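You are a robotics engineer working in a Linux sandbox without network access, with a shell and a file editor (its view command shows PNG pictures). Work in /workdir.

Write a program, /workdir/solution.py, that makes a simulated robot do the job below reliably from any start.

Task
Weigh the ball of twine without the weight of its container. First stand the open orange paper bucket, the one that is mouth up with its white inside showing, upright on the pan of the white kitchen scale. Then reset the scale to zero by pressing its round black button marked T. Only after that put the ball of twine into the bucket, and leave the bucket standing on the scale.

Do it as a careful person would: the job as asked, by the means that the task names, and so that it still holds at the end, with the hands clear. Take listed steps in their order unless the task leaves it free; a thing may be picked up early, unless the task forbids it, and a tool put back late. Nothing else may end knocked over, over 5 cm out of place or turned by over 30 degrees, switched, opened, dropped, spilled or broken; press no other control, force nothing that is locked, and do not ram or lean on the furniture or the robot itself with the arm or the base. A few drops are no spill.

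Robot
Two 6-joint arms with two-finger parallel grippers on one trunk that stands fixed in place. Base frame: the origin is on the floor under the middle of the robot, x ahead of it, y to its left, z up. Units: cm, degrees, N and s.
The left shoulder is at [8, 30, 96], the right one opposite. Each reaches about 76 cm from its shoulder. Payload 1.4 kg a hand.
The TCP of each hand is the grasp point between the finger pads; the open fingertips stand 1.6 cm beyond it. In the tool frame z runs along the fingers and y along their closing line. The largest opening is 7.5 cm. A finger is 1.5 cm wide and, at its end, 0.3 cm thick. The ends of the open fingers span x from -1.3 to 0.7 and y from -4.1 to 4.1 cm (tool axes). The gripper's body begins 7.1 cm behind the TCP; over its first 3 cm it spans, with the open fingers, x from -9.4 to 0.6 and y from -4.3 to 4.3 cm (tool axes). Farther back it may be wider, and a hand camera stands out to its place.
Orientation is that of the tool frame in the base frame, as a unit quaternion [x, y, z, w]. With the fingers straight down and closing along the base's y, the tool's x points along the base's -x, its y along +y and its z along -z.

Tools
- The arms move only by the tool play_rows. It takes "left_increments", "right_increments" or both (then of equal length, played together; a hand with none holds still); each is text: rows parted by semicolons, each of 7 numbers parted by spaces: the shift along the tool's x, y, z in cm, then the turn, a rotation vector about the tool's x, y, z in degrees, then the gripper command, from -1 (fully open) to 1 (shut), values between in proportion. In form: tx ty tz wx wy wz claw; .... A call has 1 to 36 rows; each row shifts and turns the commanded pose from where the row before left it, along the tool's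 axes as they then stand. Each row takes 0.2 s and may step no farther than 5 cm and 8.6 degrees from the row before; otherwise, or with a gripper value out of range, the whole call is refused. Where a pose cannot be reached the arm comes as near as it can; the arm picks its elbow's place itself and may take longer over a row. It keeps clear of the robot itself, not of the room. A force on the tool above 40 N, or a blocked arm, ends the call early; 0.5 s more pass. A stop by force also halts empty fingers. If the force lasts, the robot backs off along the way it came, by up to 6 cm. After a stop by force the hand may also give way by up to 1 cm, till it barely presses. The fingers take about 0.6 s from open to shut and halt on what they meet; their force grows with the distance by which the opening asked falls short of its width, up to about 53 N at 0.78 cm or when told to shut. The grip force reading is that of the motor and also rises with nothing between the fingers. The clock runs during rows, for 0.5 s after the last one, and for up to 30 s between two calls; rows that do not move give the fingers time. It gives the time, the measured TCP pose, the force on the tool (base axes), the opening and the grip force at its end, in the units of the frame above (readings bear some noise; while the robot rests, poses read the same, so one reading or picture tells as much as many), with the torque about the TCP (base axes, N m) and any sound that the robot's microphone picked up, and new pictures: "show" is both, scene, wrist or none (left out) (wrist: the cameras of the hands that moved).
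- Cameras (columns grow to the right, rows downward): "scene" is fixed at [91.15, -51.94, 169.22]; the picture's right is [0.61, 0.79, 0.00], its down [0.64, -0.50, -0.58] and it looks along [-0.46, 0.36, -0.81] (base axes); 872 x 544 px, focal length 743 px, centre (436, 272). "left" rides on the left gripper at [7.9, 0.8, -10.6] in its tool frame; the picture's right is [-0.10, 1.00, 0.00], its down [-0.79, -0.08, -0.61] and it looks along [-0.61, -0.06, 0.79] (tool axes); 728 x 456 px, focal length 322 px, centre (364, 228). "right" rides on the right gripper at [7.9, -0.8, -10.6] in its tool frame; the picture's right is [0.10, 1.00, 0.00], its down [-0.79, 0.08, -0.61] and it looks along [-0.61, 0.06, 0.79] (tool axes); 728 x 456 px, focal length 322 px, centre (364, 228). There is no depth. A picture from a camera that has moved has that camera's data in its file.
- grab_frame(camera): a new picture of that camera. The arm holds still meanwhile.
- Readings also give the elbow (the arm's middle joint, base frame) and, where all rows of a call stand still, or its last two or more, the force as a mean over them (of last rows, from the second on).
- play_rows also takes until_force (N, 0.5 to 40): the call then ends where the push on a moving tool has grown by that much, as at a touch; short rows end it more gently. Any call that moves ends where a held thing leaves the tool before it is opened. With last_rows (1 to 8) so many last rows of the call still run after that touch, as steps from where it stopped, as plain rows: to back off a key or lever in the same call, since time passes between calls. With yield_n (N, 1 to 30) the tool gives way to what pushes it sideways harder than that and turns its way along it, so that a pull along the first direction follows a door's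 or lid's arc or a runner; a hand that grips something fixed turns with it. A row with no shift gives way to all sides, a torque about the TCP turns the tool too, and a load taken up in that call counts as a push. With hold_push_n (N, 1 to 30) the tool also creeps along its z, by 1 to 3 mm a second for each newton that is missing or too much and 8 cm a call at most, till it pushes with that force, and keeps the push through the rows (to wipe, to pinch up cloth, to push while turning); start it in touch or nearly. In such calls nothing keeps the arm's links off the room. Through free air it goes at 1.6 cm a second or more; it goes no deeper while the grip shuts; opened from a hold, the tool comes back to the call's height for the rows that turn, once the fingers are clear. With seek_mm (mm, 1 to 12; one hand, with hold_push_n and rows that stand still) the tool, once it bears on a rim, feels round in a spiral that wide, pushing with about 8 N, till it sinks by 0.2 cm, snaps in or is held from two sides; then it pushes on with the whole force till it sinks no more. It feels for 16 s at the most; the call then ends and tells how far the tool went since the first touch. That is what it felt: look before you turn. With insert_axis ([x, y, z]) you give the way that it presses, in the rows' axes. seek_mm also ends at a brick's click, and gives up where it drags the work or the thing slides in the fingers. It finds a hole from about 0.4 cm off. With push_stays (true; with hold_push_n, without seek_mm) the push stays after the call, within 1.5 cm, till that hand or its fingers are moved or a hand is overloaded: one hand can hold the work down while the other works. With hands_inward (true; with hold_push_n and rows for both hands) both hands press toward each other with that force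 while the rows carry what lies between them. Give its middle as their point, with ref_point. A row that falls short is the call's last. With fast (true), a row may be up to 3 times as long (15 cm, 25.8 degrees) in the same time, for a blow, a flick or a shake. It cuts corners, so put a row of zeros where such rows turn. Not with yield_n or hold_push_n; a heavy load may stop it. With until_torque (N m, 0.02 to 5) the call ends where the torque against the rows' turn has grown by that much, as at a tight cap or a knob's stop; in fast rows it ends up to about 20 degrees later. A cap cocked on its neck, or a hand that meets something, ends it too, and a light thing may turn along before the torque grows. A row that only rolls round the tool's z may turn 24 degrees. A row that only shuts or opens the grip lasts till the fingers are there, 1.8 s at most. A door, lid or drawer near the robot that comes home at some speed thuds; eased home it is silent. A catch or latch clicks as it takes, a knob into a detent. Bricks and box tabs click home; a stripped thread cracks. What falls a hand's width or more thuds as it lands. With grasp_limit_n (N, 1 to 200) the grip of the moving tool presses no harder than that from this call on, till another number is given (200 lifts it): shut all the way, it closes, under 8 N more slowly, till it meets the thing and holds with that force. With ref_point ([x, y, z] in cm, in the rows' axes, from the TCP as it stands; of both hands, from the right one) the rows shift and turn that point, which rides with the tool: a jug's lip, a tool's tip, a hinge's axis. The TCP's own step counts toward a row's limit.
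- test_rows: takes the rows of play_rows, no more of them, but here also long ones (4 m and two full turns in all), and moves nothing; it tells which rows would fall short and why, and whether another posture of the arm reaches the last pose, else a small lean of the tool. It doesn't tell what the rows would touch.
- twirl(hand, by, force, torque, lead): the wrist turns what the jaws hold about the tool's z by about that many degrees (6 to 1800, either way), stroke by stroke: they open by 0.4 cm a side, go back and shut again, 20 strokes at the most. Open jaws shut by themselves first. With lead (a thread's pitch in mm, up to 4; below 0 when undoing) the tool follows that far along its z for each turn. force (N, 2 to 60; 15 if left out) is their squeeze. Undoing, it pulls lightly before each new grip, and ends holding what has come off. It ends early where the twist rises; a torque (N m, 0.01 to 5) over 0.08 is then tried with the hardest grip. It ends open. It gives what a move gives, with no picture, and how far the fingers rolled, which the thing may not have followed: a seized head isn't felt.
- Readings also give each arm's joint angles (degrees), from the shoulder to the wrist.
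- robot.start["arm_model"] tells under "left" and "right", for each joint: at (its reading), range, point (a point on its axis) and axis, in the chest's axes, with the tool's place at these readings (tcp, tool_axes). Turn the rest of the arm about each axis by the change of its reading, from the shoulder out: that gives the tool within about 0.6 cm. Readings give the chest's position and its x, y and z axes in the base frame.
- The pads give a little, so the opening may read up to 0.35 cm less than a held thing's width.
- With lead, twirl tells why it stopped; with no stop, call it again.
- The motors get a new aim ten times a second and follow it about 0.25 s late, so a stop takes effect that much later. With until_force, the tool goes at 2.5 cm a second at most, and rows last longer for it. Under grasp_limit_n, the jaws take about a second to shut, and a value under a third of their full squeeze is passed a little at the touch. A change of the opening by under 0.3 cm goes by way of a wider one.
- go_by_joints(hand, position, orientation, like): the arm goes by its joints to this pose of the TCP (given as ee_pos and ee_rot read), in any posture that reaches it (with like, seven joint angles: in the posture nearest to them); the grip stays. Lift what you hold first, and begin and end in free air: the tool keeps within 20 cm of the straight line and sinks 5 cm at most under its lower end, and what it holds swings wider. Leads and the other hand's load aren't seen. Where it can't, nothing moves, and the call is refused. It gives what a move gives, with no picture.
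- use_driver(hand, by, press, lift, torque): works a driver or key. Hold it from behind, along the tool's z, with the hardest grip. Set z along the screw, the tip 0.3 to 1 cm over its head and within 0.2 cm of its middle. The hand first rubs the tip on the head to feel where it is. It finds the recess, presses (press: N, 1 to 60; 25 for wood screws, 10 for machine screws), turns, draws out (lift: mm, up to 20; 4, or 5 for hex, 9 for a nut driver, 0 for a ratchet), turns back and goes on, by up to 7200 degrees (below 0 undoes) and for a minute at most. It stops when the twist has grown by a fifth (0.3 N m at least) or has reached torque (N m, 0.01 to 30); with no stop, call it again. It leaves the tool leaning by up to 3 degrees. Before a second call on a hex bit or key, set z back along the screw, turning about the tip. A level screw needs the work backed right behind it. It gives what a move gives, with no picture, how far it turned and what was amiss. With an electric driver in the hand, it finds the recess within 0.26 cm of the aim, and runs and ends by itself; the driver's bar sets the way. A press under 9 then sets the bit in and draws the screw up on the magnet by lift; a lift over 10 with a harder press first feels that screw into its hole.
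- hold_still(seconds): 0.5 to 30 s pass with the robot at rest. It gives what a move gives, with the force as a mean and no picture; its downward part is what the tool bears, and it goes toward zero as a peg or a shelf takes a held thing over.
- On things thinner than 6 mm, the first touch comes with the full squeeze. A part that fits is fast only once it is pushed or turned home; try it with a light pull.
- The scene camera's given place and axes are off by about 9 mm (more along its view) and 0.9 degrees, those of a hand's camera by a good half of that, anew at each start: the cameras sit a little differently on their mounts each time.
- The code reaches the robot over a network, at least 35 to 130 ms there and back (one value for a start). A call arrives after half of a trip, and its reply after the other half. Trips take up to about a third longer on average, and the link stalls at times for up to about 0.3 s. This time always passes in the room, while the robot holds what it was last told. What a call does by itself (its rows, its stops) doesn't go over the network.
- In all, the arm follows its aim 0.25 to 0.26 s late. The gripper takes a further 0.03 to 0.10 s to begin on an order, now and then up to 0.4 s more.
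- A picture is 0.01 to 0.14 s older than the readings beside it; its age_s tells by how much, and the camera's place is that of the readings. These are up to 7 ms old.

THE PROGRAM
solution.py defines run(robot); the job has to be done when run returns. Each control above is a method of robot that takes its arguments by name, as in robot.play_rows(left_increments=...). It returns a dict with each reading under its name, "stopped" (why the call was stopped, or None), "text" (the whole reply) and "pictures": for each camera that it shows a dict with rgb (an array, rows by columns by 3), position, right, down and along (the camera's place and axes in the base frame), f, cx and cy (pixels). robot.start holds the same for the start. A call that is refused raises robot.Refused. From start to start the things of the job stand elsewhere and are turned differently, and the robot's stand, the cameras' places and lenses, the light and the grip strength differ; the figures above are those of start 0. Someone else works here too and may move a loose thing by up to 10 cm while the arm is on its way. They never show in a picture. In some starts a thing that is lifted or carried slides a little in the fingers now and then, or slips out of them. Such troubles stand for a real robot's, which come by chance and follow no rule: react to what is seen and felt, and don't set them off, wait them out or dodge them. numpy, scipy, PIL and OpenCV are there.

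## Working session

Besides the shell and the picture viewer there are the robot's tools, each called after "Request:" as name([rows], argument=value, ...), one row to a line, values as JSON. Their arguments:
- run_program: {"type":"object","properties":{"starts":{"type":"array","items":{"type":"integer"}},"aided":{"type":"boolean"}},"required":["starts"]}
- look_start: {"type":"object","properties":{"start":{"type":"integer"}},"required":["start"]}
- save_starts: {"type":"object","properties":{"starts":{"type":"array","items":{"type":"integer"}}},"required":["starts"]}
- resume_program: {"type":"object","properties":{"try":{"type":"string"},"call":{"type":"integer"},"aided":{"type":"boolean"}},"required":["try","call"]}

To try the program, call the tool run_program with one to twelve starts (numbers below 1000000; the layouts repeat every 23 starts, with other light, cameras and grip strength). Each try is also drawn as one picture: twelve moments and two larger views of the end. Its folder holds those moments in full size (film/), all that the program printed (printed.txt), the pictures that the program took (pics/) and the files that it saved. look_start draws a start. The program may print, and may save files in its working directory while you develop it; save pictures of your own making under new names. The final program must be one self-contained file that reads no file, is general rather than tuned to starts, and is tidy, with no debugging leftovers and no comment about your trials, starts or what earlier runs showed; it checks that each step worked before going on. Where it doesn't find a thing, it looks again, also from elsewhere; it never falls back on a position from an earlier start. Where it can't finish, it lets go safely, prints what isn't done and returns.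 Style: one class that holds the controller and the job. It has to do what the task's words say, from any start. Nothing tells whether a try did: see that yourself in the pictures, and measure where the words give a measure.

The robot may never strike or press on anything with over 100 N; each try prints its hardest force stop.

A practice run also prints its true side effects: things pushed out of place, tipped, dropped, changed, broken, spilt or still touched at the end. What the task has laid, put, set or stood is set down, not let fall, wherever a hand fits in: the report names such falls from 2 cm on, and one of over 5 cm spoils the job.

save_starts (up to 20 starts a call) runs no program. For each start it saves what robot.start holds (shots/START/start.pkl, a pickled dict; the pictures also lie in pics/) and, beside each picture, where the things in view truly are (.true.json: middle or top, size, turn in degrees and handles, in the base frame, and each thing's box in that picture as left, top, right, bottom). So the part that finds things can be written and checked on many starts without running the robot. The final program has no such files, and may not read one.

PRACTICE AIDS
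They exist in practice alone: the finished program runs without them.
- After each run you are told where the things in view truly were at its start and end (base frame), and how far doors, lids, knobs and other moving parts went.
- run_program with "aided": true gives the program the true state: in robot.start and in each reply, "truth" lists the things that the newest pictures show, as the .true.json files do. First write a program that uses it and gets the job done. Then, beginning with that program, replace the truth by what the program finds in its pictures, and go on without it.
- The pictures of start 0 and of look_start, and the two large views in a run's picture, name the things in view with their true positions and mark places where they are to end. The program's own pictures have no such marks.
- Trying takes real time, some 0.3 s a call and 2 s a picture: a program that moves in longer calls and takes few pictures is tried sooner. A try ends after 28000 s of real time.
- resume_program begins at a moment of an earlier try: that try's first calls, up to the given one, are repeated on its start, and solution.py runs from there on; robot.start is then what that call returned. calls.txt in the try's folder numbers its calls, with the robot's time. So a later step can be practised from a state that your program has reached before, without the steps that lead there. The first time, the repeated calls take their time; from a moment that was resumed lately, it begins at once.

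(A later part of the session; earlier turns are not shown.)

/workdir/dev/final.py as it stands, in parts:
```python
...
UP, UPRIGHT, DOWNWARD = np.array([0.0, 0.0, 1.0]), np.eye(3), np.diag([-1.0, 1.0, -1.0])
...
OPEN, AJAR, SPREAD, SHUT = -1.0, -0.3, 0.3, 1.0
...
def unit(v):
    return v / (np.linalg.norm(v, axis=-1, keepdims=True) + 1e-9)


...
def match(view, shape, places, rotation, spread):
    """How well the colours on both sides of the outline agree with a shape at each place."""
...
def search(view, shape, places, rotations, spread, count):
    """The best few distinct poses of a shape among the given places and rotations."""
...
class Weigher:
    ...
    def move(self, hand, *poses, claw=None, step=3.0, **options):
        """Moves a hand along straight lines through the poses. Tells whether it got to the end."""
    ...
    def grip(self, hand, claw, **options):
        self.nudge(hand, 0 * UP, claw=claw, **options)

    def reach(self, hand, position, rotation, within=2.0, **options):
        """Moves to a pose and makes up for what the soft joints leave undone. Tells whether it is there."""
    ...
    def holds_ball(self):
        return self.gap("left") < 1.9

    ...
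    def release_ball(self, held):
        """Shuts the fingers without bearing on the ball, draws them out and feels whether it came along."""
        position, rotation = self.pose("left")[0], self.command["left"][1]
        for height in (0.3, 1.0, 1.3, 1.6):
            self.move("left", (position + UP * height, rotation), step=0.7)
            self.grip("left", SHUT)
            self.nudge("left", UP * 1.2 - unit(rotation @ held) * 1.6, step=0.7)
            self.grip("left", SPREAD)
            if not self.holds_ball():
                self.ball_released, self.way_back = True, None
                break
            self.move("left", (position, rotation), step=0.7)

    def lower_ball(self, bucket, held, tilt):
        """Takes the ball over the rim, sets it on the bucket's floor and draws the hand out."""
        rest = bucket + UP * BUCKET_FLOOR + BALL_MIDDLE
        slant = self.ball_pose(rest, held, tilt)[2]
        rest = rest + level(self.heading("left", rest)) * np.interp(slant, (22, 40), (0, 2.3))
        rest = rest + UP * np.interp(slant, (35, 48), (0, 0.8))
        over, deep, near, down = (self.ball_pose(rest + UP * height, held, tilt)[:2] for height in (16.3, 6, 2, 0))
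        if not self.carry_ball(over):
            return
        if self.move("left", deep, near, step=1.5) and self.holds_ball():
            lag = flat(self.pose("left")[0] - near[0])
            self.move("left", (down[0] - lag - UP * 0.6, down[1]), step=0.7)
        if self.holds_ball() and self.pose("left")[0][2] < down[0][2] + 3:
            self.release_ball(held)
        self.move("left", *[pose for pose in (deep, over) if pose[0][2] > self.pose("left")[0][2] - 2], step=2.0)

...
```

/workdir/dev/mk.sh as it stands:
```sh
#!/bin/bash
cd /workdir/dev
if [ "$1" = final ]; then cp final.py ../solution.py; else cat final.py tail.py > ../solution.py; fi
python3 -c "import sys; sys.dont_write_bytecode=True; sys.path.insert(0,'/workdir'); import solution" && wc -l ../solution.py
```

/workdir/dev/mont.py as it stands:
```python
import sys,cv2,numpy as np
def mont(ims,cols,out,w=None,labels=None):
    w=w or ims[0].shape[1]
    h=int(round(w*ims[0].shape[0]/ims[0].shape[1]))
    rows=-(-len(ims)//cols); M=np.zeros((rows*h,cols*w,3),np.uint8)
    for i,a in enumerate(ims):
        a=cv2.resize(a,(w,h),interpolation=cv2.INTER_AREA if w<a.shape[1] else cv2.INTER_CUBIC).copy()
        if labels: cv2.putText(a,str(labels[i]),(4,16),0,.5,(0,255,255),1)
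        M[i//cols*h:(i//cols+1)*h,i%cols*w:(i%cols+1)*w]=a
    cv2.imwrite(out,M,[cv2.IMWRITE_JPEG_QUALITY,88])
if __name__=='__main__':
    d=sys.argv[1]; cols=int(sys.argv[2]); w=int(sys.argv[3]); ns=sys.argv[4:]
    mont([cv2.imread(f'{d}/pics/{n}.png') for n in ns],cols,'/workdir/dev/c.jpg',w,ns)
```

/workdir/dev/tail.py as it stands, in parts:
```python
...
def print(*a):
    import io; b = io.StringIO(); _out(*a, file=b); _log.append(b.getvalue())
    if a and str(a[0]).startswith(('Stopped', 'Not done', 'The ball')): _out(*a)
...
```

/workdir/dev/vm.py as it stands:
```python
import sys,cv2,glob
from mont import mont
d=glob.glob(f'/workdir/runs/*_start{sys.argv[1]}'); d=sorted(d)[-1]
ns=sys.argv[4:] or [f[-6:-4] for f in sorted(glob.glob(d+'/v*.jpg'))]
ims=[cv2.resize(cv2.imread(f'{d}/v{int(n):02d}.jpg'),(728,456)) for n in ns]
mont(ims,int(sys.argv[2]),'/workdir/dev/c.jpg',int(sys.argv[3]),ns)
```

```bash
cd /workdir; awk '/take_ball/{f=1} f' runs/010_start7/dev.txt | grep -vE "^ +(scale|bucket|shows|look)" | cut -c1-165 | sed 's/<put_ball//' | head -34; for s in 5 17; do echo S$s;  grep -E "take_ball|release_ball|lower_ball|PEEK|STOP" runs/010_start$s/dev.txt | grep -v hover | cut -c1-150 | sed 's/<put_ball//; s/<lower_ball//'; done
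```

```text
  69.1 l nudge<grip<take_ball [50.3 35.4 97.8] tilt 15 err [-0.1 -0.1  0.3] r0.5 F[-5. -2. -2.] gap 0.0 
  71.1 l reach<hover<take_ball [59.1 33.5 87.9] tilt 30 err [0.  0.2 0.8] r0.8 F[-7. -0.  1.] gap 0.0 
       ball [60.  33.4 74.5] q0.87 [0.92 1.  ] lean 0.1 slant [-0.3 -1.9] true-err [-0.4 -0.1 -0.5] tilt 0 
  72.4 l reach<hover<take_ball [59.2 33.3 85.1] tilt 30 err [0.1 0.2 0.9] r0.8 F[-5. -1.  2.] gap 0.0 
  73.3 l nudge<reach<hover [59.1 33.2 84.4] tilt 30 err [0.1 0.2 0.9] r0.8 F[2. 1. 2.] gap 0.0 
       ball [61.9 27.8 73.7] q0.20 [0.02 0.55] lean 0.1 slant [-0.2  0.2] true-err [ -4.7 -13.   -1.3] tilt 0 REJECTED
== advance {'placed': True, 'presses': 1, 'tared': True} cpu 11
  75.2 l rise<park [57.1 33.  97. ] tilt 30 err [-0.1  0.1 -1.1] r1.2 F[-5.  1. -4.] gap 0.0 
  77.7 l reach<park [32.4 35.6 98. ] tilt 10 err [ 0.2 -0.   0. ] r0.4 F[ 0. -1. -1.] gap 7.5 
  79.3 r reach<watch<locate [46.  -1.2 98.8] tilt 25 err [ 0.1 -0.2  0.3] r0.5 F[-8. -6. -5.] gap 7.48 
  81.4 r reach<watch<locate [ 38.6  -7.1 100.9] tilt 35 err [ 0.1  0.3 -0.2] r0.7 F[5. 4. 3.] gap 7.48 
  84.5 l reach<watch<locate [48.6 14.7 98.9] tilt 20 err [-0.1  0.2  0.3] r0.7 F[-9.  3. -5.] gap 7.5 
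  87.1 l reach<watch<locate [49.4 33.2 98.4] tilt 15 err [-0.1 -0.2  0.4] r0.7 F[-9. -1. -4.] gap 7.5 
       ball [60.  33.4 74.5] q0.00 [0. 0.] lean 0.1 slant [0. 0.] true-err [-6.6 -7.4 -0.5] tilt 0 REJECTED
       ball [66.8 41.1 74. ] q0.65 [0.59 1.  ] lean 0.1 slant [-0.9  0.3] true-err [ 0.2  0.3 -1. ] tilt 0 
  88.7 l reach<watch<locate [50.1 38.7 98.3] tilt 25 err [ 0.  -0.  -0.4] r0.8 F[2. 0. 0.] gap 7.5 
       ball [66.8 40.9 73.8] q0.68 [0.61 1.  ] lean 0.1 slant [-0.6 -0. ] true-err [ 0.2  0.1 -1.2] tilt 0 
  90.2 l nudge<grip<take_ball [50.1 38.7 98.3] tilt 25 err [ 0.  -0.1 -0.4] r0.5 F[2. 1. 0.] gap 0.0 
  92.8 l reach<hover<take_ball [65.8 40.7 87.2] tilt 40 err [-0.4  0.1  0.4] r0.5 F[-14.  -2.  -1.] gap 0.0 
       ball [66.8 40.7 74.3] q0.63 [0.45 1.  ] lean 0.1 slant [-0.8 -0.8] true-err [ 0.1 -0.1 -0.7] tilt 0 
  94.2 l reach<hover<take_ball [65.7 40.5 84.7] tilt 40 err [0.  0.3 1. ] r0.7 F[2. 1. 2.] gap 0.0 
  95.1 l nudge<reach<hover [65.7 40.3 83.9] tilt 40 err [0.  0.2 0.9] r0.7 F[ 1. -0.  3.] gap 0.0 
       ball [67.1 40.7 74.2] q0.65 [0.53 1.  ] lean 0.1 slant [-1.1 -0. ] true-err [ 0.5 -0.1 -0.8] tilt 0 
  97.4 l nudge<take_ball [66.  40.4 79.2] tilt 40 err [1.1 0.3 3.1] r3.5 F[-3. -1.  5.] gap 0.0 
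  98.2 l nudge<take_ball [66.  40.4 79.8] tilt 40 err [1.1 0.3 2.5] r3.4 F[-8. -1.  3.] gap 0.0 
 103.9 l nudge<grip<take_ball [66.  40.4 79.8] tilt 40 err [1.4 0.3 2.8] r4.2 F[-2. -0.  3.] gap 0.98 
 105.9 l take_ball [67.1 40.7 86.6] tilt 40 err [-0.4 -0.1 -0.2] r0.7 F[-6. -2. -2.] gap 0.99 
       ball [66.4 40.5 78.2] q0.46 [0.53 0.35] lean 0.8 slant [-0.1  0.5] true-err [ 0.2 -0.1 -0.6] tilt 11 
 110.0 l carry_ball [ 64.2  26.6 101.9] tilt 48 err [-0.2  0.2 -2.1] r2.7 F[-1.  0. -3.] gap 1.05 
 112.7 l carry_ball<lower_ball [ 63.6  10.8 102.1] tilt 52 err [-0.6  0.3 -0.7] r1.9 F[-11.   4.  -5.] gap 1.05 
 115.3 l lower_ball [64.3 10.5 87.9] tilt 42 err [-0.5  0.2 -0.1] r1.2 F[-4.  2.  0.] gap 1.43 
 116.7 l lower_ball [65.  10.3 85.3] tilt 40 err [-0.2  0.   0.7] r0.5 F[-8.  4.  1.] gap 1.44 
   PEEK ('bucket', [62.7, 10.8, 84.0], 0) ('scale', [60.0, 9.5, 75.9], 0) ('ball', [64.2, 10.4, 81.6], 13)
 118.0 l release_ball<release_ball<lower_ball [64.8 10.3 86.3] tilt 40 err [-0.2  0.1 -0.2] r0.2 F[-7.  3. -2.] gap 1.44 
S5
  71.1 l nudge<grip<take_ball [43.3 28.8 97. ] tilt nan err [-0.1  0.  -0.1] r0.2 F[-1.  0.  0.] gap 0.0 
  80.3 l nudge<take_ball [47.7 30.  80.5] tilt 30 err [ 0.6 -0.2  1.6] r1.3 F[-1.  0.  9.] gap 0.0 
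  81.1 l nudge<take_ball [47.7 30.  81.1] tilt 30 err [ 0.6 -0.2  1.1] r1.5 F[ 1. -1.  4.] gap 0.0 
  87.2 l nudge<grip<take_ball [47.7 30.  81.1] tilt 30 err [ 0.7 -0.3  1.1] r1.5 F[ 0. -1.  2.] gap 0.05 
  89.0 l take_ball [48.3 29.8 86.5] tilt 30 err [-0.7 -0.1 -1.2] r1.8 F[-0. -0. -5.] gap 0.08 
  95.6 l carry_ball [ 61.4   1.  101.2] tilt 56 err [-0.6  0.5 -0.8] r2.5 F[-9.  6. -4.] gap 0.11 
  98.4 l lower_ball [61.9  0.7 87.2] tilt 46 err [-0.3  0.3 -0.3] r1.3 F[-12.   6.  -1.] gap 0.11 
  99.8 l lower_ball [62.3  0.3 84.6] tilt 44 err [-0.   0.2  0.7] r0.4 F[-13.   6.   0.] gap 0.12 
   PEEK ('bucket', [61.7, 1.0, 84.0], 0) ('scale', [60.0, 0.9, 75.9], 0) ('ball', [63.4, 0.0, 81.6], 14)
 100.9 l release_ball<release_ball [62.3  0.5 85.6] tilt 44 err [-0.2  0.2 -0.2] r0.5 F[-8.  4. -1.] gap 0.12 
 101.7 l nudge<grip<release_ball [62.3  0.5 85.6] tilt 44 err [-0.2  0.2 -0.2] r0.5 F[-7.  4. -2.] gap 0.0 
 103.1 l nudge<release_ball<release_ball [61.9  0.8 88.3] tilt 44 err [-0.1  0.1 -1.2] r0.8 F[ 1. -1. -2.] gap 0.0 
 104.1 l nudge<grip<release_ball [61.9  0.8 88.3] tilt 44 err [-0.1  0.1 -0.9] r1.1 F[-9.  5. -2.] gap 2.6 
   PEEK ('bucket', [61.7, 1.0, 84.0], 0) ('scale', [60.0, 0.9, 75.9], 0) ('ball', [64.0, 0.0, 81.3], 0)
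 106.4 l lower_ball [ 61.4   1.  101.2] tilt 56 err [ 0.   0.  -1.6] r1.6 F[-5.  2. -5.] gap 2.6 
S17
  73.8 l nudge<grip<take_ball [42.3 22.8 99.1] tilt 10 err [ 0.1 -0.1 -0.2] r0.1 F[-3. -0. -2.] gap 0.0 
  80.3 l nudge<take_ball [48.9 18.4 80.1] tilt 30 err [ 1.1 -0.3  1.9] r3.0 F[ 2. -1.  6.] gap 0.0 
  81.2 l nudge<take_ball [48.9 18.4 80.7] tilt 30 err [ 1.1 -0.3  1.3] r3.0 F[0. 1. 3.] gap 0.0 
  86.9 l nudge<grip<take_ball [48.9 18.4 80.7] tilt 30 err [ 1.1 -0.4  1.5] r3.2 F[-0. -0.  4.] gap 0.41 
  88.7 l take_ball [50.  18.1 86.3] tilt 30 err [-0.7  0.1 -1.2] r1.7 F[ 0.  1. -4.] gap 0.43 
  95.5 l carry_ball [ 56.   -7.5 100.5] tilt 56 err [-0.5  0.4 -0.6] r1.9 F[-8.  6. -4.] gap 0.49 
  98.2 l lower_ball [56.5 -7.9 86.5] tilt 46 err [-0.5  0.4 -0.2] r1.4 F[-3.  2. -1.] gap 0.5 
  99.8 l lower_ball [57.1 -8.3 84. ] tilt 44 err [-0.1 -0.1  1.1] r0.6 F[-9.  7.  0.] gap 0.46 
   PEEK ('bucket', [56.9, -8.6, 84.0], 0) ('scale', [55.1, -7.7, 75.9], 0) ('ball', [58.1, -9.8, 81.7], 19)
 101.0 l release_ball<release_ball [57.  -8.4 85.4] tilt 44 err [-0.3  0.2 -0.2] r0.9 F[-8.  6. -1.] gap 0.46 
 101.9 l nudge<grip<release_ball [57.  -8.4 85.4] tilt 44 err [-0.1  0.2 -0.1] r0.3 F[-2.  2. -0.] gap 0.01 
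 103.3 l nudge<release_ball<release_ball [56.6 -8.  88.1] tilt 44 err [-0.1  0.1 -1.2] r1.0 F[ 2. -1. -2.] gap 0.01 
 104.4 l nudge<grip<release_ball [56.6 -8.  88.1] tilt 44 err [-0.1  0.1 -1.1] r0.9 F[-2.  1. -3.] gap 2.62 
   PEEK ('bucket', [56.9, -8.6, 84.0], 0) ('scale', [55.1, -7.7, 75.9], 0) ('ball', [58.4, -10.5, 81.3], 0)
 107.0 l lower_ball [ 56.   -7.5 100.5] tilt 56 err [ 0.   0.1 -1.1] r1.1 F[11. -7.  3.] gap 2.62 
```

```bash
cd /workdir/dev; grep -n -B1 "ball \[" ../runs/010_start7/dev.txt | grep look | tr -s ' ' | cut -d' ' -f3 | tr '\n' ' '; python3 vm.py 7 3 1500 16 19 20 21 22 23
```

```text
v13 v14 v15 v19 v20 v21 v22 v23 
```

View /workdir/dev/c.jpg

```text
read_image /workdir/dev/c.jpg failed: ret.returncode=1, ret.stderr=b'convert: the picture is 4500x1880 pixels; each side may be at most 4096\n'
```

```bash
cd /workdir/dev; python3 vm.py 7 3 520 15 19 20 21 22 23
```

```text
(no output)
```

View /workdir/dev/c.jpg

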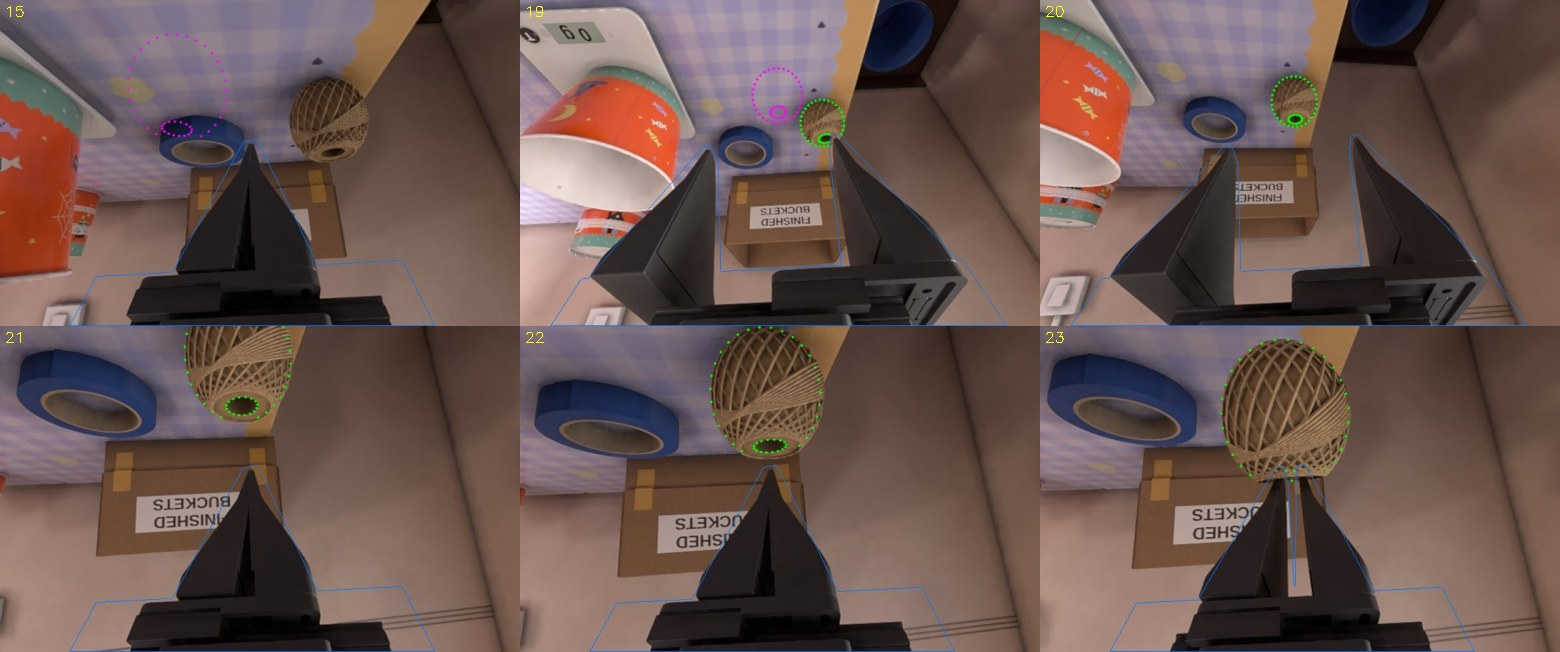

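```bash
cd /workdir/dev; python3 - <<'EOF'
s=open('final.py').read()
a=s.index("        for height in (0.3, 1.0, 1.3, 1.6):"); b=s.index("    def lower_ball(")
s=s[:a]+'''        clear = position + UP * 1.3 - unit(rotation @ held) * 1.2
        for height in (0.3, 0.0, 0.3, 0.8):
            self.move("left", (position + UP * height, rotation), step=0.7)
            self.grip("left", SHUT)
            self.reach("left", clear + UP * height, rotation, 0.8, step=0.7)
            self.grip("left", SPREAD)
            if not self.holds_ball():
                self.ball_released, self.way_back = True, None
                return

'''+s[b:]
open('final.py','w').write(s)
EOF
./mk.sh
cat > rep.py <<'EOF'
"""short report of the runs with this number"""
import sys,glob,re
for d in sorted(glob.glob(f'/workdir/runs/{int(sys.argv[1]):03d}_*'),key=lambda d:int(d.split('start')[1])):
    try: L=open(d+'/dev.txt').read().splitlines()
    except: print(d,'no log'); continue
    adv=sum(l.startswith('== adv') for l in L)
    stops=[l[:40]+l[l.index("('STOP'"):][:90] for l in L if "'STOP'" in l]
    heard=[l.split()[0]+l[l.index("('heard'"):][9:60] for l in L if "('heard'" in l]
    q={}
    for l in L:
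        m=re.match(r' +(bucket|scale|ball) \[.*?\] q([\d.]+)',l)
        if m and 'REJ' not in l: q.setdefault(m[1],[]).append(float(m[2]))
    rej=[re.sub(r' \[.*?\] q',' q',l.strip())[:12] for l in L if 'REJ' in l]
    big=[(l.split()[0],l.split()[2][:22],float(m[1])) for l in L if (m:=re.search(r'\] r([\d.]+) F',l)) and float(m[1])>4]
    gl=[float(re.search(r'gap ([\d.]+)',l)[1]) for l in L if ' l ' in l[:10] and ('carry_ball' in l or 'lower_ball<put' in l)]
    gr=[float(re.search(r'gap ([\d.]+)',l)[1]) for l in L if ' r ' in l[:10] and (' r place_bucket' in l)]
    nrel=sum('grip<release_ball' in l for l in L)//2
    lean=[m[1] for l in L if (m:=re.search(r'^ +bucket.* tilt (\d+)',l)) and int(m[1])>2]
    pk=[l[l.index("('ball'"):][8:40] for l in L if 'PEEK' in l and "('ball'" in l]
    print(d.split('/')[-1],'adv',adv,'minq',{k:min(v) for k,v in q.items()},'rej',len(rej),'gapR',gr,'gapL',gl[:4],'rel',nrel,'lean',lean,'\n     ',pk[:1],'heard',heard,*(['STOPS',stops] if stops else []),*(['BIG',big] if big else []))
EOF
```

```text
945 ../solution.py
```

Request:
run_program(starts=[0,4,6,8,9,10,11,12], aided=true)

```text
start 0: the program ran to its end; ended at 121 s after 73 calls; force stops 0; side effects: ball of twine was let fall 2 cm into its place; picture: runs/011_start0/film.png
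truly, at the start (base frame, cm): blank bucket middle [47.0, -35.7, 82.2], turned -57.0 degrees; kitchen scale middle [55.7, -1.7, 75.9], turned -106.0 degrees; kitchen scale tare button middle [45.9, -4.6, 76.9], slid to -0.0 (shut 0.0, open 0.2); ball of twine middle [46.9, 23.9, 78.6], turned -114.0 degrees; masking tape middle [64.8, 17.0, 76.2], turned -90.0 degrees; twine handle middle [49.7, -87.2, 83.9]; twine handle middle [48.9, -87.9, 82.4]; twine handle middle [50.8, -86.9, 85.5]; twine handle middle [50.5, -87.1, 81.4]; twine handle middle [51.8, -86.9, 84.6]; twine handle middle [49.8, -87.5, 77.5]; twine handle middle [52.6, -86.8, 83.1]; twine handle middle [51.6, -86.8, 79.3]; twine handle middle [50.6, -87.0, 76.2]; twine handle middle [53.4, -87.0, 80.8]; finished bucket middle [52.0, -92.1, 87.4], turned 70.0 degrees
truly, at the end (base frame, cm): blank bucket middle [57.6, -1.6, 84.0], turned -76.0 degrees; kitchen scale middle [55.7, -1.7, 75.9], turned -106.0 degrees; kitchen scale tare button middle [45.9, -4.6, 76.9], slid to -0.0 (shut 0.0, open 0.2); ball of twine middle [59.4, -1.8, 81.3], turned -140.0 degrees; masking tape middle [64.8, 17.0, 76.2], turned -90.0 degrees
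truly, parts that move: kitchen scale tare button slides from 0 (shut) to 2 (open) mm: -0 at the start, -0 to 1.1 on the way, -0 at the end
The ball is in the bucket on the zeroed scale.

start 4: the program ran to its end; ended at 115 s after 74 calls; force stops 0; side effects: none; picture: runs/011_start4/film.png
truly, at the start (base frame, cm): blank bucket middle [53.3, -34.7, 82.2], turned 114.0 degrees; kitchen scale middle [49.3, -6.9, 75.9], turned -80.0 degrees; kitchen scale tare button middle [41.7, -13.8, 76.9], slid to -0.0 (shut 0.0, open 0.2); ball of twine middle [41.6, 13.5, 78.6], turned 175.0 degrees; masking tape middle [64.9, 17.0, 76.2], turned -90.0 degrees; twine handle middle [49.7, -87.2, 83.9]; twine handle middle [48.9, -87.9, 82.4]; twine handle middle [50.8, -86.9, 85.5]; twine handle middle [50.5, -87.1, 81.4]; twine handle middle [51.8, -86.9, 84.6]; twine handle middle [49.8, -87.5, 77.5]; twine handle middle [52.6, -86.8, 83.1]; twine handle middle [51.6, -86.8, 79.3]; twine handle middle [50.6, -87.0, 76.2]; twine handle middle [53.4, -87.0, 80.8]; finished bucket middle [52.0, -92.1, 87.4], turned 70.0 degrees
truly, at the end (base frame, cm): blank bucket middle [50.8, -6.4, 84.0], turned 131.0 degrees; kitchen scale middle [49.3, -6.9, 75.9], turned -80.0 degrees; kitchen scale tare button middle [41.8, -13.8, 76.9], slid to -0.0 (shut 0.0, open 0.2); ball of twine middle [51.6, -6.6, 81.3], turned 160.0 degrees; masking tape middle [64.9, 17.0, 76.2], turned -90.0 degrees
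truly, parts that move: kitchen scale tare button slides from 0 (shut) to 2 (open) mm: -0 at the start, -0 to 2 on the way, -0 at the end
The ball is in the bucket on the zeroed scale.

start 6: the program ran to its end; ended at 115 s after 74 calls; force stops 0; side effects: none; picture: runs/011_start6/film.png
truly, at the start (base frame, cm): blank bucket middle [56.6, -23.6, 82.2], turned 1.0 degrees; kitchen scale middle [47.0, 2.8, 75.9], turned -112.0 degrees; kitchen scale tare button middle [37.0, 0.9, 76.9], slid to -0.0 (shut 0.0, open 0.2); ball of twine middle [42.9, 25.9, 78.6], turned 39.0 degrees; masking tape middle [64.6, 22.0, 76.2], turned -90.0 degrees; twine length middle [72.9, -36.8, 75.1]; twine length middle [73.0, -38.6, 75.4]; twine length middle [72.1, -44.4, 75.6]; twine length middle [74.7, -40.5, 75.4]; twine length middle [75.4, -38.5, 75.2]; twine length middle [76.7, -39.0, 75.2]; twine length middle [78.8, -39.8, 75.3]; twine length middle [80.0, -37.9, 75.4]
truly, at the end (base frame, cm): blank bucket middle [48.8, 1.7, 84.0], turned 17.0 degrees; kitchen scale middle [47.0, 2.8, 75.9], turned -112.0 degrees; kitchen scale tare button middle [37.0, 0.9, 76.9], slid to -0.0 (shut 0.0, open 0.2); ball of twine middle [48.3, 2.3, 81.3], turned 17.0 degrees; masking tape middle [64.6, 22.0, 76.2], turned -90.0 degrees
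truly, parts that move: kitchen scale tare button slides from 0 (shut) to 2 (open) mm: -0 at the start, -0 to 1.9 on the way, -0 at the end
The ball is in the bucket on the zeroed scale.

start 8: the program ran to its end; ended at 132 s after 83 calls; force stops 0; side effects: none; picture: runs/011_start8/film.png
truly, at the start (base frame, cm): blank bucket middle [56.0, -15.9, 82.2], turned 97.0 degrees; kitchen scale middle [40.2, 8.6, 75.9], turned -96.0 degrees; kitchen scale tare button middle [31.1, 4.0, 76.9], slid to -0.0 (shut 0.0, open 0.2); ball of twine middle [42.7, 38.7, 78.6], turned 44.0 degrees; masking tape middle [59.2, 22.0, 76.2], turned -90.0 degrees; twine length middle [67.9, -36.8, 75.1]; twine length middle [68.0, -38.6, 75.4]; twine length middle [66.5, -44.3, 75.3]; twine length middle [67.1, -44.4, 75.6]; twine length middle [67.2, -43.8, 75.1]; twine length middle [69.7, -40.5, 75.4]; twine length middle [70.4, -38.5, 75.2]; twine length middle [71.7, -39.0, 75.2]; twine length middle [68.9, -47.1, 75.2]; twine length middle [71.5, -41.9, 75.6]; twine length middle [73.8, -39.8, 75.3]
truly, at the end (base frame, cm): blank bucket middle [41.9, 8.6, 84.0], turned 119.0 degrees; kitchen scale middle [40.2, 8.6, 75.9], turned -96.0 degrees; kitchen scale tare button middle [31.1, 4.0, 76.9], slid to -0.0 (shut 0.0, open 0.2); ball of twine middle [41.4, 8.8, 81.3], turned -8.0 degrees; masking tape middle [59.2, 22.0, 76.2], turned -90.0 degrees; twine length middle [66.5, -44.3, 75.3]; twine length middle [67.9, -36.8, 75.1]; twine length middle [67.1, -44.4, 75.6]; twine length middle [68.0, -38.6, 75.4]; twine length middle [67.2, -43.8, 75.1]; twine length middle [69.7, -40.5, 75.4]; twine length middle [70.4, -38.5, 75.2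]; twine length middle [68.9, -47.1, 75.2]
truly, parts that move: kitchen scale tare button slides from 0 (shut) to 2 (open) mm: -0 at the start, -0 to 2 on the way, -0 at the end
The ball is in the bucket on the zeroed scale.

start 9: the program ran to its end; ended at 114 s after 75 calls; force stops 0; side effects: none; picture: runs/011_start9/film.png
truly, at the start (base frame, cm): blank bucket middle [56.3, -32.4, 82.2], turned -42.0 degrees; kitchen scale middle [50.7, -5.0, 75.9], turned -90.0 degrees; kitchen scale tare button middle [42.1, -10.5, 76.9], slid to -0.0 (shut 0.0, open 0.2); ball of twine middle [48.9, 19.6, 78.6], turned 69.0 degrees; masking tape middle [66.2, 12.0, 76.2], turned -90.0 degrees; twine handle middle [54.7, -92.2, 83.9]; twine handle middle [53.9, -92.9, 82.4]; twine handle middle [55.8, -91.9, 85.5]; twine handle middle [55.5, -92.1, 81.4]; twine handle middle [56.8, -91.9, 84.6]
truly, at the end (base frame, cm): blank bucket middle [53.7, -4.9, 84.0], turned -33.0 degrees; kitchen scale middle [50.7, -5.0, 75.9], turned -90.0 degrees; kitchen scale tare button middle [42.1, -10.5, 76.9], slid to -0.0 (shut 0.0, open 0.2)
truly, parts that move: kitchen scale tare button slides from 0 (shut) to 2 (open) mm: -0 at the start, -0 to 2 on the way, -0 at the end
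The ball is in the bucket on the zeroed scale.

start 10: the program ran to its end; ended at 110 s after 69 calls; force stops 0; side effects: none; picture: runs/011_start10/film.png
truly, at the start (base frame, cm): blank bucket middle [65.4, -17.4, 82.2], turned 118.0 degrees; kitchen scale middle [50.0, 17.4, 75.9], turned -73.0 degrees; kitchen scale tare button middle [43.4, 9.6, 76.9], slid to -0.0 (shut 0.0, open 0.2); ball of twine middle [39.5, 36.6, 78.6], turned -180.0 degrees; masking tape middle [70.5, 26.8, 76.2], turned -90.0 degrees; twine length middle [72.9, -36.8, 75.1]; twine length middle [73.0, -38.6, 75.4]; twine length middle [71.5, -44.3, 75.3]; twine length middle [72.1, -44.4, 75.6]; twine length middle [72.2, -43.8, 75.1]; twine length middle [74.7, -40.5, 75.4]; twine length middle [75.4, -38.5, 75.2]; twine length middle [73.9, -47.1, 75.2]; twine length middle [76.7, -39.0, 75.2]; twine length middle [76.5, -41.9, 75.6]; twine length middle [78.8, -39.8, 75.3]
truly, at the end (base frame, cm): blank bucket middle [51.7, 17.6, 84.0], turned 124.0 degrees; kitchen scale middle [50.0, 17.4, 75.9], turned -73.0 degrees; kitchen scale tare button middle [43.4, 9.6, 76.9], slid to -0.0 (shut 0.0, open 0.2); ball of twine middle [51.4, 17.1, 81.3], turned 154.0 degrees
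truly, parts that move: kitchen scale tare button slides from 0 (shut) to 2 (open) mm: -0 at the start, -0 to 1.8 on the way, -0 at the end
The ball is in the bucket on the zeroed scale.

start 11: the program ran to its end; ended at 133 s after 88 calls; force stops 0; side effects: none; picture: runs/011_start11/film.png
truly, at the start (base frame, cm): blank bucket middle [50.3, -33.7, 82.2], turned -22.0 degrees; kitchen scale middle [51.9, -2.9, 75.9], turned -69.0 degrees; kitchen scale tare button middle [45.8, -11.1, 76.9], slid to -0.0 (shut 0.0, open 0.2); ball of twine middle [49.5, 26.8, 78.6], turned -99.0 degrees; masking tape middle [63.3, 17.0, 76.2], turned -90.0 degrees; twine handle middle [49.7, -87.2, 83.9]; twine handle middle [48.9, -87.9, 82.4]; twine handle middle [50.8, -86.9, 85.5]; twine handle middle [50.5, -87.1, 81.4]; twine handle middle [51.8, -86.9, 84.6]; twine handle middle [49.8, -87.5, 77.5]; twine handle middle [52.6, -86.8, 83.1]; twine handle middle [51.6, -86.8, 79.3]; twine handle middle [50.6, -87.0, 76.2]; twine handle middle [53.4, -87.0, 80.8]; finished bucket middle [52.0, -92.1, 88.2], turned 90.0 degrees
truly, at the end (base frame, cm): blank bucket middle [53.8, -2.6, 84.0], turned -23.0 degrees; kitchen scale middle [51.9, -2.9, 75.9], turned -69.0 degrees; kitchen scale tare button middle [45.8, -11.1, 76.9], slid to -0.0 (shut 0.0, open 0.2); ball of twine middle [54.7, -3.9, 81.3], turned -137.0 degrees; masking tape middle [63.3, 17.0, 76.2], turned -90.0 degrees
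truly, parts that move: kitchen scale tare button slides from 0 (shut) to 2 (open) mm: -0 at the start, -0 to 2 on the way, -0 at the end
The ball is in the bucket on the zeroed scale.

start 12: the program ran to its end; ended at 112 s after 72 calls; force stops 0; side effects: none; picture: runs/011_start12/film.png
truly, at the start (base frame, cm): blank bucket middle [51.7, -29.5, 82.2], turned -102.0 degrees; kitchen scale middle [53.1, -7.9, 75.9], turned -94.0 degrees; kitchen scale tare button middle [44.2, -12.9, 76.9], slid to -0.0 (shut 0.0, open 0.2); ball of twine middle [44.6, 12.4, 78.6], turned 2.0 degrees; twine handle middle [49.7, -92.2, 83.9]; twine handle middle [50.8, -91.9, 85.5]; twine handle middle [48.9, -92.9, 82.4]; twine handle middle [50.5, -92.1, 81.4]; twine handle middle [51.8, -91.9, 84.6]; twine handle middle [49.8, -92.5, 77.5]; twine handle middle [52.6, -91.8, 83.1]; twine handle middle [51.6, -91.8, 79.3]; twine handle middle [50.6, -92.0, 76.2]; twine handle middle [53.4, -92.0, 80.8]
truly, at the end (base frame, cm): blank bucket middle [54.6, -7.8, 84.0], turned -97.0 degrees; kitchen scale middle [53.1, -7.9, 75.9], turned -94.0 degrees; kitchen scale tare button middle [44.2, -12.9, 76.9], slid to -0.0 (shut 0.0, open 0.2); ball of twine middle [57.2, -9.6, 81.3], turned -14.0 degrees
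truly, parts that move: kitchen scale tare button slides from 0 (shut) to 2 (open) mm: -0 at the start, -0 to 1.1 on the way, -0 at the end
The ball is in the bucket on the zeroed scale.
```

```bash
cd /workdir/dev; python3 rep.py 11; awk '/take_ball/{f=1} f' ../runs/011_start0/dev.txt | grep -vE "^ +(scale|shows|look)" | cut -c1-165 | sed 's/<put_ball//' | head -34
```

```text
011_start0 adv 4 minq {'bucket': 0.64, 'scale': 0.78, 'ball': 0.88} rej 1 gapR [0.31] gapL [0.23, 0.26, 0.26, 0.28] rel 1 lean ['3'] 
      [' [59.5, -1.8, 81.5], 9)'] heard ["58.7 'click')"]
011_start4 adv 4 minq {'bucket': 0.65, 'scale': 0.72, 'ball': 0.81} rej 2 gapR [0.34, 0.34] gapL [0.13, 0.14, 0.15, 0.17] rel 1 lean [] 
      [' [51.4, -6.6, 81.4], 3)'] heard ["55.3 'click')"]
011_start6 adv 4 minq {'scale': 0.78, 'ball': 0.88, 'bucket': 0.75} rej 3 gapR [0.28] gapL [0.06, 0.07, 0.1, 0.11] rel 1 lean [] 
      [' [48.6, 2.4, 81.4], 3)'] heard ["57.6 'click')"]
011_start8 adv 4 minq {'bucket': 0.66, 'scale': 0.67, 'ball': 0.62} rej 1 gapR [0.28] gapL [0.14, 0.13, 0.17, 0.18] rel 3 lean [] 
      [' [41.5, 9.1, 81.3], 1)'] heard ["53.5 'click')"] STOPS ['  16.8 l reach<watch<locate [19.9 22.5 9(\'STOP\', None, ["row 8 (row 8: the arm would meet the robot\'s body; short by 1.5 cm and 4.', '  18.9 l reach<watch<locate [19.9 22.5 9(\'STOP\', None, ["row 1 (row 1: the arm would meet the robot\'s body; short by 1.2 cm and 3.']
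011_start9 adv 4 minq {'bucket': 0.72, 'scale': 0.73, 'ball': 0.84} rej 1 gapR [0.33, 0.33, 0.33] gapL [0.23, 0.25, 0.26, 0.3] rel 1 lean ['4', '4'] 
      [' [54.2, -6.0, 81.5], 8)'] heard ["56.2 'click')"]
011_start10 adv 4 minq {'bucket': 0.72, 'scale': 0.75, 'ball': 0.67} rej 1 gapR [0.33] gapL [0.08, 0.08, 0.12, 0.14] rel 1 lean ['3'] 
      [' [51.4, 17.0, 81.3], 1)'] heard ["53.0 'click')"]
011_start11 adv 5 minq {'bucket': 0.66, 'scale': 0.75, 'ball': 0.7} rej 3 gapR [0.3] gapL [0.2, 0.21, 0.22, 0.21] rel 1 lean [] 
      [' [54.6, -3.5, 81.4], 3)'] heard ["53.4 'click')"]
011_start12 adv 4 minq {'bucket': 0.6, 'scale': 0.73, 'ball': 0.84} rej 2 gapR [0.32, 0.32] gapL [0.3, 0.34, 0.35, 0.38] rel 1 lean ['3'] 
      [' [56.6, -8.4, 81.6], 12)'] heard ["53.8 'click')"]
  76.8 l nudge<grip<take_ball [40.6 26.2 99.5] tilt 5 err [-0.1 -0.  -0.3] r0.7 F[ 0.  1. -1.] gap 0.0 
  79.0 l reach<hover<take_ball [45.5 24.6 88.6] tilt 30 err [ 0.1 -0.1 -0.1] r0.3 F[ 7.  0. -2.] gap 0.0 
       ball [46.4 23.9 75.4] q0.93 [1. 1.] lean 0.2 slant [-2.3 -3.2] true-err [-0.6  0.   0.4] tilt 0 
  80.3 l reach<hover<take_ball [45.5 24.  86. ] tilt 30 err [0.2 0.  0.5] r0.6 F[-1.  0.  3.] gap 0.0 
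  81.2 l nudge<reach<hover [45.4 24.  85.5] tilt 30 err [0.2 0.  0.5] r0.5 F[1. 1. 2.] gap 0.0 
       ball [46.6 23.8 75.1] q0.88 [0.93 1.  ] lean 0.3 slant [-1.8 -2.5] true-err [-0.3 -0.1  0.1] tilt 0 
  83.6 l nudge<take_ball [45.6 23.9 80.9] tilt 30 err [ 1.  -0.1  1.7] r2.8 F[-1.  1.  8.] gap 0.0 
  84.5 l nudge<take_ball [45.6 23.9 81.5] tilt 30 err [ 1.  -0.2  1.1] r2.7 F[1. 0. 3.] gap 0.0 
  90.2 l nudge<grip<take_ball [45.6 23.9 81.5] tilt 30 err [ 1.  -0.2  1.2] r2.5 F[-2.  1.  4.] gap 0.18 
  92.0 l take_ball [46.6 23.7 86.9] tilt 30 err [-0.6  0.1 -1.2] r2.0 F[ 0.  0. -4.] gap 0.21 
       ball [45.9 23.7 78.3] q0.88 [1. 0.] lean 1.2 slant [-0.6 -0. ] true-err [ 0.  -0.3  0.3] tilt 4 
  95.8 l carry_ball [ 51.1  13.3 101.8] tilt 30 err [-0.3  0.1 -0.2] r0.5 F[-11.   5.  -5.] gap 0.23 
       bucket [56.9 -1.  77. ] q0.85 [0.93 1.   0.71 1.   1.  ] lean 0.7 slant [-0.6 -2.4] true-err [-0.6  0.5  0.2] tilt 0 
  98.5 l carry_ball<lower_ball [ 57.6  -1.2 101.5] tilt 52 err [-0.5  0.4 -0.7] r2.1 F[-10.   6.  -4.] gap 0.26 
 101.2 l lower_ball [58.2 -1.5 87.4] tilt 40 err [-0.4  0.1  0.1] r1.2 F[ 3. -2.  1.] gap 0.26 
 102.7 l lower_ball [58.6 -1.7 84.8] tilt 40 err [-0.1 -0.1  1. ] r0.2 F[-2.  2.  4.] gap 0.28 
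   PEEK ('bucket', [57.6, -1.6, 84.0], 0) ('scale', [55.7, -1.7, 75.9], 0) ('ball', [59.5, -1.8, 81.5], 9)
 103.9 l release_ball<release_ball<lower_ball [58.5 -1.7 86.1] tilt 40 err [-0.1 -0.  -0.2] r0.1 F[-4.  3. -0.] gap 0.28 
 104.8 l nudge<grip<release_ball [58.5 -1.7 86.1] tilt 40 err [-0.1  0.  -0.2] r0.3 F[-1.  1.  1.] gap 0.02 
 106.2 l reach<release_ball<release_ball [58.3 -1.6 88.6] tilt 40 err [-0.5  0.3 -1.7] r2.3 F[-3.  1. -3.] gap 0.02 
 107.1 l nudge<reach<release_ball [58.7 -1.8 90. ] tilt 40 err [-0.2  0.1  0. ] r0.3 F[-3.  1. -1.] gap 0.02 
 108.0 l nudge<reach<release_ball [58.5 -1.7 88.9] tilt 40 err [-0.5  0.2 -0.8] r1.7 F[ 2. -1.  0.] gap 0.02 
 109.1 l nudge<grip<release_ball [58.5 -1.7 88.9] tilt 40 err [-0.2  0.1 -0.6] r1.0 F[ 2. -2.  0.] gap 2.6 
   PEEK ('bucket', [57.6, -1.6, 84.0], 0) ('scale', [55.7, -1.7, 75.9], 0) ('ball', [59.4, -1.8, 81.3], 0)
 111.7 l lower_ball [ 57.6  -1.2 101.5] tilt 52 err [ 0.1 -0.  -1. ] r1.0 F[12. -7.  2.] gap 2.6 
== advance {'placed': True, 'presses': 1, 'tared': True} cpu 12
 115.3 l reach<park [32.4 35.6 98. ] tilt 10 err [ 0.2 -0.1  0. ] r0.2 F[2. 0. 1.] gap 7.46 
 117.0 r reach<watch<locate [45.  -8.4 97.9] tilt 20 err [-0.  -0.1  0.3] r0.7 F[-8. -5. -4.] gap 7.5 
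       bucket [57.4 -1.1 77.3] q0.85 [1.   1.   0.78 1.   0.99] lean 0.4 slant [ 0. -0.] true-err [-0.3  0.6  0.5] tilt 0 
 120.5 r reach<park [ 32.4 -35.6  98. ] tilt 10 err [ 0.3 -0.1 -0. ] r0.3 F[ 0.  1. -0.] gap 7.5 
The ball is in the bucket on the zeroed scale.
```

```bash
cd /workdir/dev; grep -E "release_ball|watch<locate \[19" ../runs/011_start8/dev.txt | cut -c1-125 | sed 's/<release_ball//'; ls ../runs/011_start8/pics | head -8; ls ../runs/011_start8/pics | wc -l; du -sh ../runs; grep -B1 -E "^ +(ball|bucket|scale) \[.*q0\.6" ../runs/011_*/dev.txt | grep -v "^--" | cut -c9-140 | grep -vE " (r|l) "
```

```text
  16.8 l reach<watch<locate [19.9 22.5 98.2] tilt 35 err [1.  1.  0.3] r3.6 F[0. 1. 2.] gap 7.47 ('STOP', None, ["row 8 (row 
  18.9 l reach<watch<locate [19.9 22.5 98.2] tilt 35 err [0.9 0.9 0.3] r3.6 F[2. 1. 2.] gap 7.47 ('STOP', None, ["row 1 (row 
  96.5 l release_ball<lower_ball [41.2  9.  85.6] tilt 22 err [ 0.   0.  -0.3] r0.5 F[ 1. -1.  2.] gap 0.18 
  97.8 l nudge<grip [41.2  9.  85.6] tilt 22 err [ 0.   0.  -0.2] r0.3 F[-1.  1.  0.] gap 0.0 
  99.2 l reach<release_ball [41.1  9.1 88.1] tilt 22 err [-0.3  0.2 -1.4] r1.6 F[ 0.  0. -3.] gap 0.0 
 100.0 l nudge<reach [41.4  8.9 89.3] tilt 22 err [-0.4  0.2 -1.5] r1.7 F[-0.  0. -4.] gap 0.0 
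 105.5 l nudge<grip [41.4  8.9 89.3] tilt 22 err [-0.3  0.2 -1.4] r1.7 F[ 1. -1. -2.] gap 0.23 
 107.3 l release_ball<lower_ball [41.2  9.  85.3] tilt 22 err [0.  0.  0.1] r0.6 F[0. 0. 3.] gap 0.27 
 108.6 l nudge<grip [41.2  9.  85.3] tilt 22 err [ 0.1 -0.   0.1] r0.5 F[ 2. -1.  2.] gap 0.02 
 110.0 l reach<release_ball [41.1  9.1 87.8] tilt 22 err [-0.6  0.4 -1.5] r1.7 F[-0. -0. -3.] gap 0.02 
 110.8 l nudge<reach [41.5  8.8 89. ] tilt 22 err [-0.4  0.3 -1.3] r1.4 F[-2.  1. -4.] gap 0.02 
 116.4 l nudge<grip [41.5  8.8 89. ] tilt 22 err [-0.4  0.2 -1. ] r1.4 F[-1.  1. -2.] gap 0.35 
 118.0 l release_ball<lower_ball [41.2  9.  85.6] tilt 22 err [ 0.   0.1 -0.2] r0.4 F[ 1. -0.  0.] gap 0.35 
 118.9 l nudge<grip [41.2  9.  85.6] tilt 22 err [ 0.1  0.  -0.1] r0.4 F[ 3. -2. -0.] gap 0.03 
 120.3 l reach<release_ball [41.1  9.1 88.1] tilt 22 err [-0.1  0.2 -1.1] r0.8 F[-4.  3. -2.] gap 0.03 
 121.1 l nudge<reach [41.2  9.  89. ] tilt 22 err [-0.   0.1 -1.1] r1.0 F[ 4. -2. -2.] gap 0.03 
 122.1 l nudge<grip [41.2  9.  89. ] tilt 22 err [ 0.   0.1 -1. ] r0.7 F[ 1. -1. -2.] gap 2.62 
000_left.json
000_left.png
000_right.json
000_right.png
000_scene.json
000_scene.png
006_right.json
006_right.png
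44
362M	../runs
011_start0/dev.txt-   look v02 right [-0.58  0.33  0.11] 0.93
011_start0/dev.txt:       bucket [ 47.8 -35.7  75.4] q0.64 [0.76 0.79 0.57 0.86 0.  ] lean 1.0 slant [-1.7  1.7] true-err [ 0.7 -0. 
011_start10/dev.txt-   look v15 left
011_start10/dev.txt:       ball [38.2 36.5 78.9] q0.67 [0.69 1.  ] lean 5.3 slant [-2.6 -1.6] true-err [-0.7  0.3  0.5] tilt 3 
011_start11/dev.txt:       bucket [ 53.8 -33.7  75.2] q0.66 [0.82 0.41 0.86 1.   1.  ] lean 0.2 slant [0. 0.] true-err [3.5 0.  0.2]
011_start11/dev.txt-   look v02 right [ 0.69 -0.18 -0.55] 0.87
011_start11/dev.txt:       bucket [ 50.6 -33.8  75. ] q0.68 [0.76 0.88 0.59 0.99 0.  ] lean 0.2 slant [-1.9  2.6] true-err [ 0.3 -0.
011_start11/dev.txt-       scale [51.7 -3.5 75.3] q0.88 [0.96 1.   0.92] lean 0.2 slant [ 0.3 -1.2] true-err [-0.2 -0.6  0.3] tilt 0
011_start11/dev.txt:       bucket [53.  -3.4 80.5] q0.67 [0.82 0.57 0.61 1.   1.  ] lean 1.4 slant [-0. -0.] true-err [-0.4 -0.7  0.
011_start12/dev.txt-   look v02 right [0. 0. 0.] 0.6
011_start12/dev.txt:       bucket [ 50.9 -29.6  76.2] q0.60 [0.66 0.89 0.52 1.   0.05] lean 0.6 slant [ 0.  -0.2] true-err [-0.8 -0.
011_start12/dev.txt:       bucket [ 50.8 -29.8  76.2] q0.60 [0.66 0.89 0.52 1.   0.05] lean 0.0 slant [ 0.6 -0.4] true-err [-0.9 -0.
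011_start4/dev.txt-       scale [49.1 -6.7 74.5] q0.90 [1.   1.   0.92] lean 0.4 slant [-0.8  2.1] true-err [-0.2  0.2 -0.5] tilt 0 
011_start4/dev.txt:       bucket [51.3 -6.4 79.8] q0.69 [0.89 0.67 0.47 1.   1.  ] lean 0.4 slant [-0.  0.] true-err [-0.2  0.  -0.7
011_start4/dev.txt-       scale [49.1 -6.8 74.5] q0.89 [0.99 1.   0.92] lean 0.4 slant [-0.7  2. ] true-err [-0.2  0.1 -0.5] tilt 0 
011_start4/dev.txt:       bucket [50.3 -6.6 77.7] q0.65 [0.88 0.45 0.53 1.   1.  ] lean 0.7 slant [0. 0.] true-err [-0.2  0.1 -0.5] 
011_start8/dev.txt-       bucket [ 54.6 -13.6  74.9] q0.81 [0.81 0.95 0.79 1.   0.97] lean 0.7 slant [0. 0.] true-err [-1.4  2.2 -0.
011_start8/dev.txt:       scale [38.8 10.3 74.8] q0.67 [0.73 0.49 1.  ] lean 0.2 slant [0. 0.] true-err [-1.4  1.7 -0.2] tilt 0 
011_start8/dev.txt-       shows_load False
011_start8/dev.txt:       bucket [41.6  8.7 76.9] q0.66 [0.74 0.94 0.47 0.7  0.81] lean 1.3 slant [-0.  0.] true-err [-0.2 -0.   0.1
011_start8/dev.txt-   look v15 left
011_start8/dev.txt:       ball [42.2 38.7 78.1] q0.62 [0.71 0.  ] lean 1.5 slant [-0.2  0.8] true-err [ 0.3  0.1 -0.1] tilt 3 
```

```bash
cd /workdir/dev; cat > mm.py <<'EOF'
import sys,cv2,glob
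from mont import mont
ims=[];ns=[]
for a in sys.argv[3:]:
    st,n=a.split(':'); d=sorted(glob.glob(f'/workdir/runs/*_start{st}'))[-1]
    ims.append(cv2.resize(cv2.imread(f'{d}/v{int(n):02d}.jpg'),(728,456))); ns.append(a)
mont(ims,int(sys.argv[1]),'/workdir/dev/c.jpg',int(sys.argv[2]),ns)
EOF
python3 mm.py 3 520 12:1 12:2 0:2 11:2 4:6 8:3; grep -h "look v.* \[" ../runs/011_start12/dev.txt | cut -c1-60 | tr '\n' ';'; ls ../runs/011_start8/pics | grep true | wc -l
```

```text
   look v01 right [0. 0. 0.] 0.6;   look v02 right [0. 0. 0.] 0.6;   look v03 left [ 0.58 -0.28 -0.21] 0.85;   look v05 left [ 0.58 -0.28 -0.19] 0.86;   look v06 left [ 0.59 -0.28 -0.21] 0.89;   look v07 right [0. 0. 0.] 0.6;   look v10 right [0. 0. 0.] 0.6;   look v11 right [0. 0. 0.] 0.6;   look v12 left [ 0.59 -0.28 -0.21] 0.89;   look v13 left [ 0.59 -0.28 -0.21] 0.89;   look v17 right [0. 0. 0.] 0.6;   look v18 right [0. 0. 0.] 0.6;   look v20 right [0. 0. 0.] 0.6;0
```

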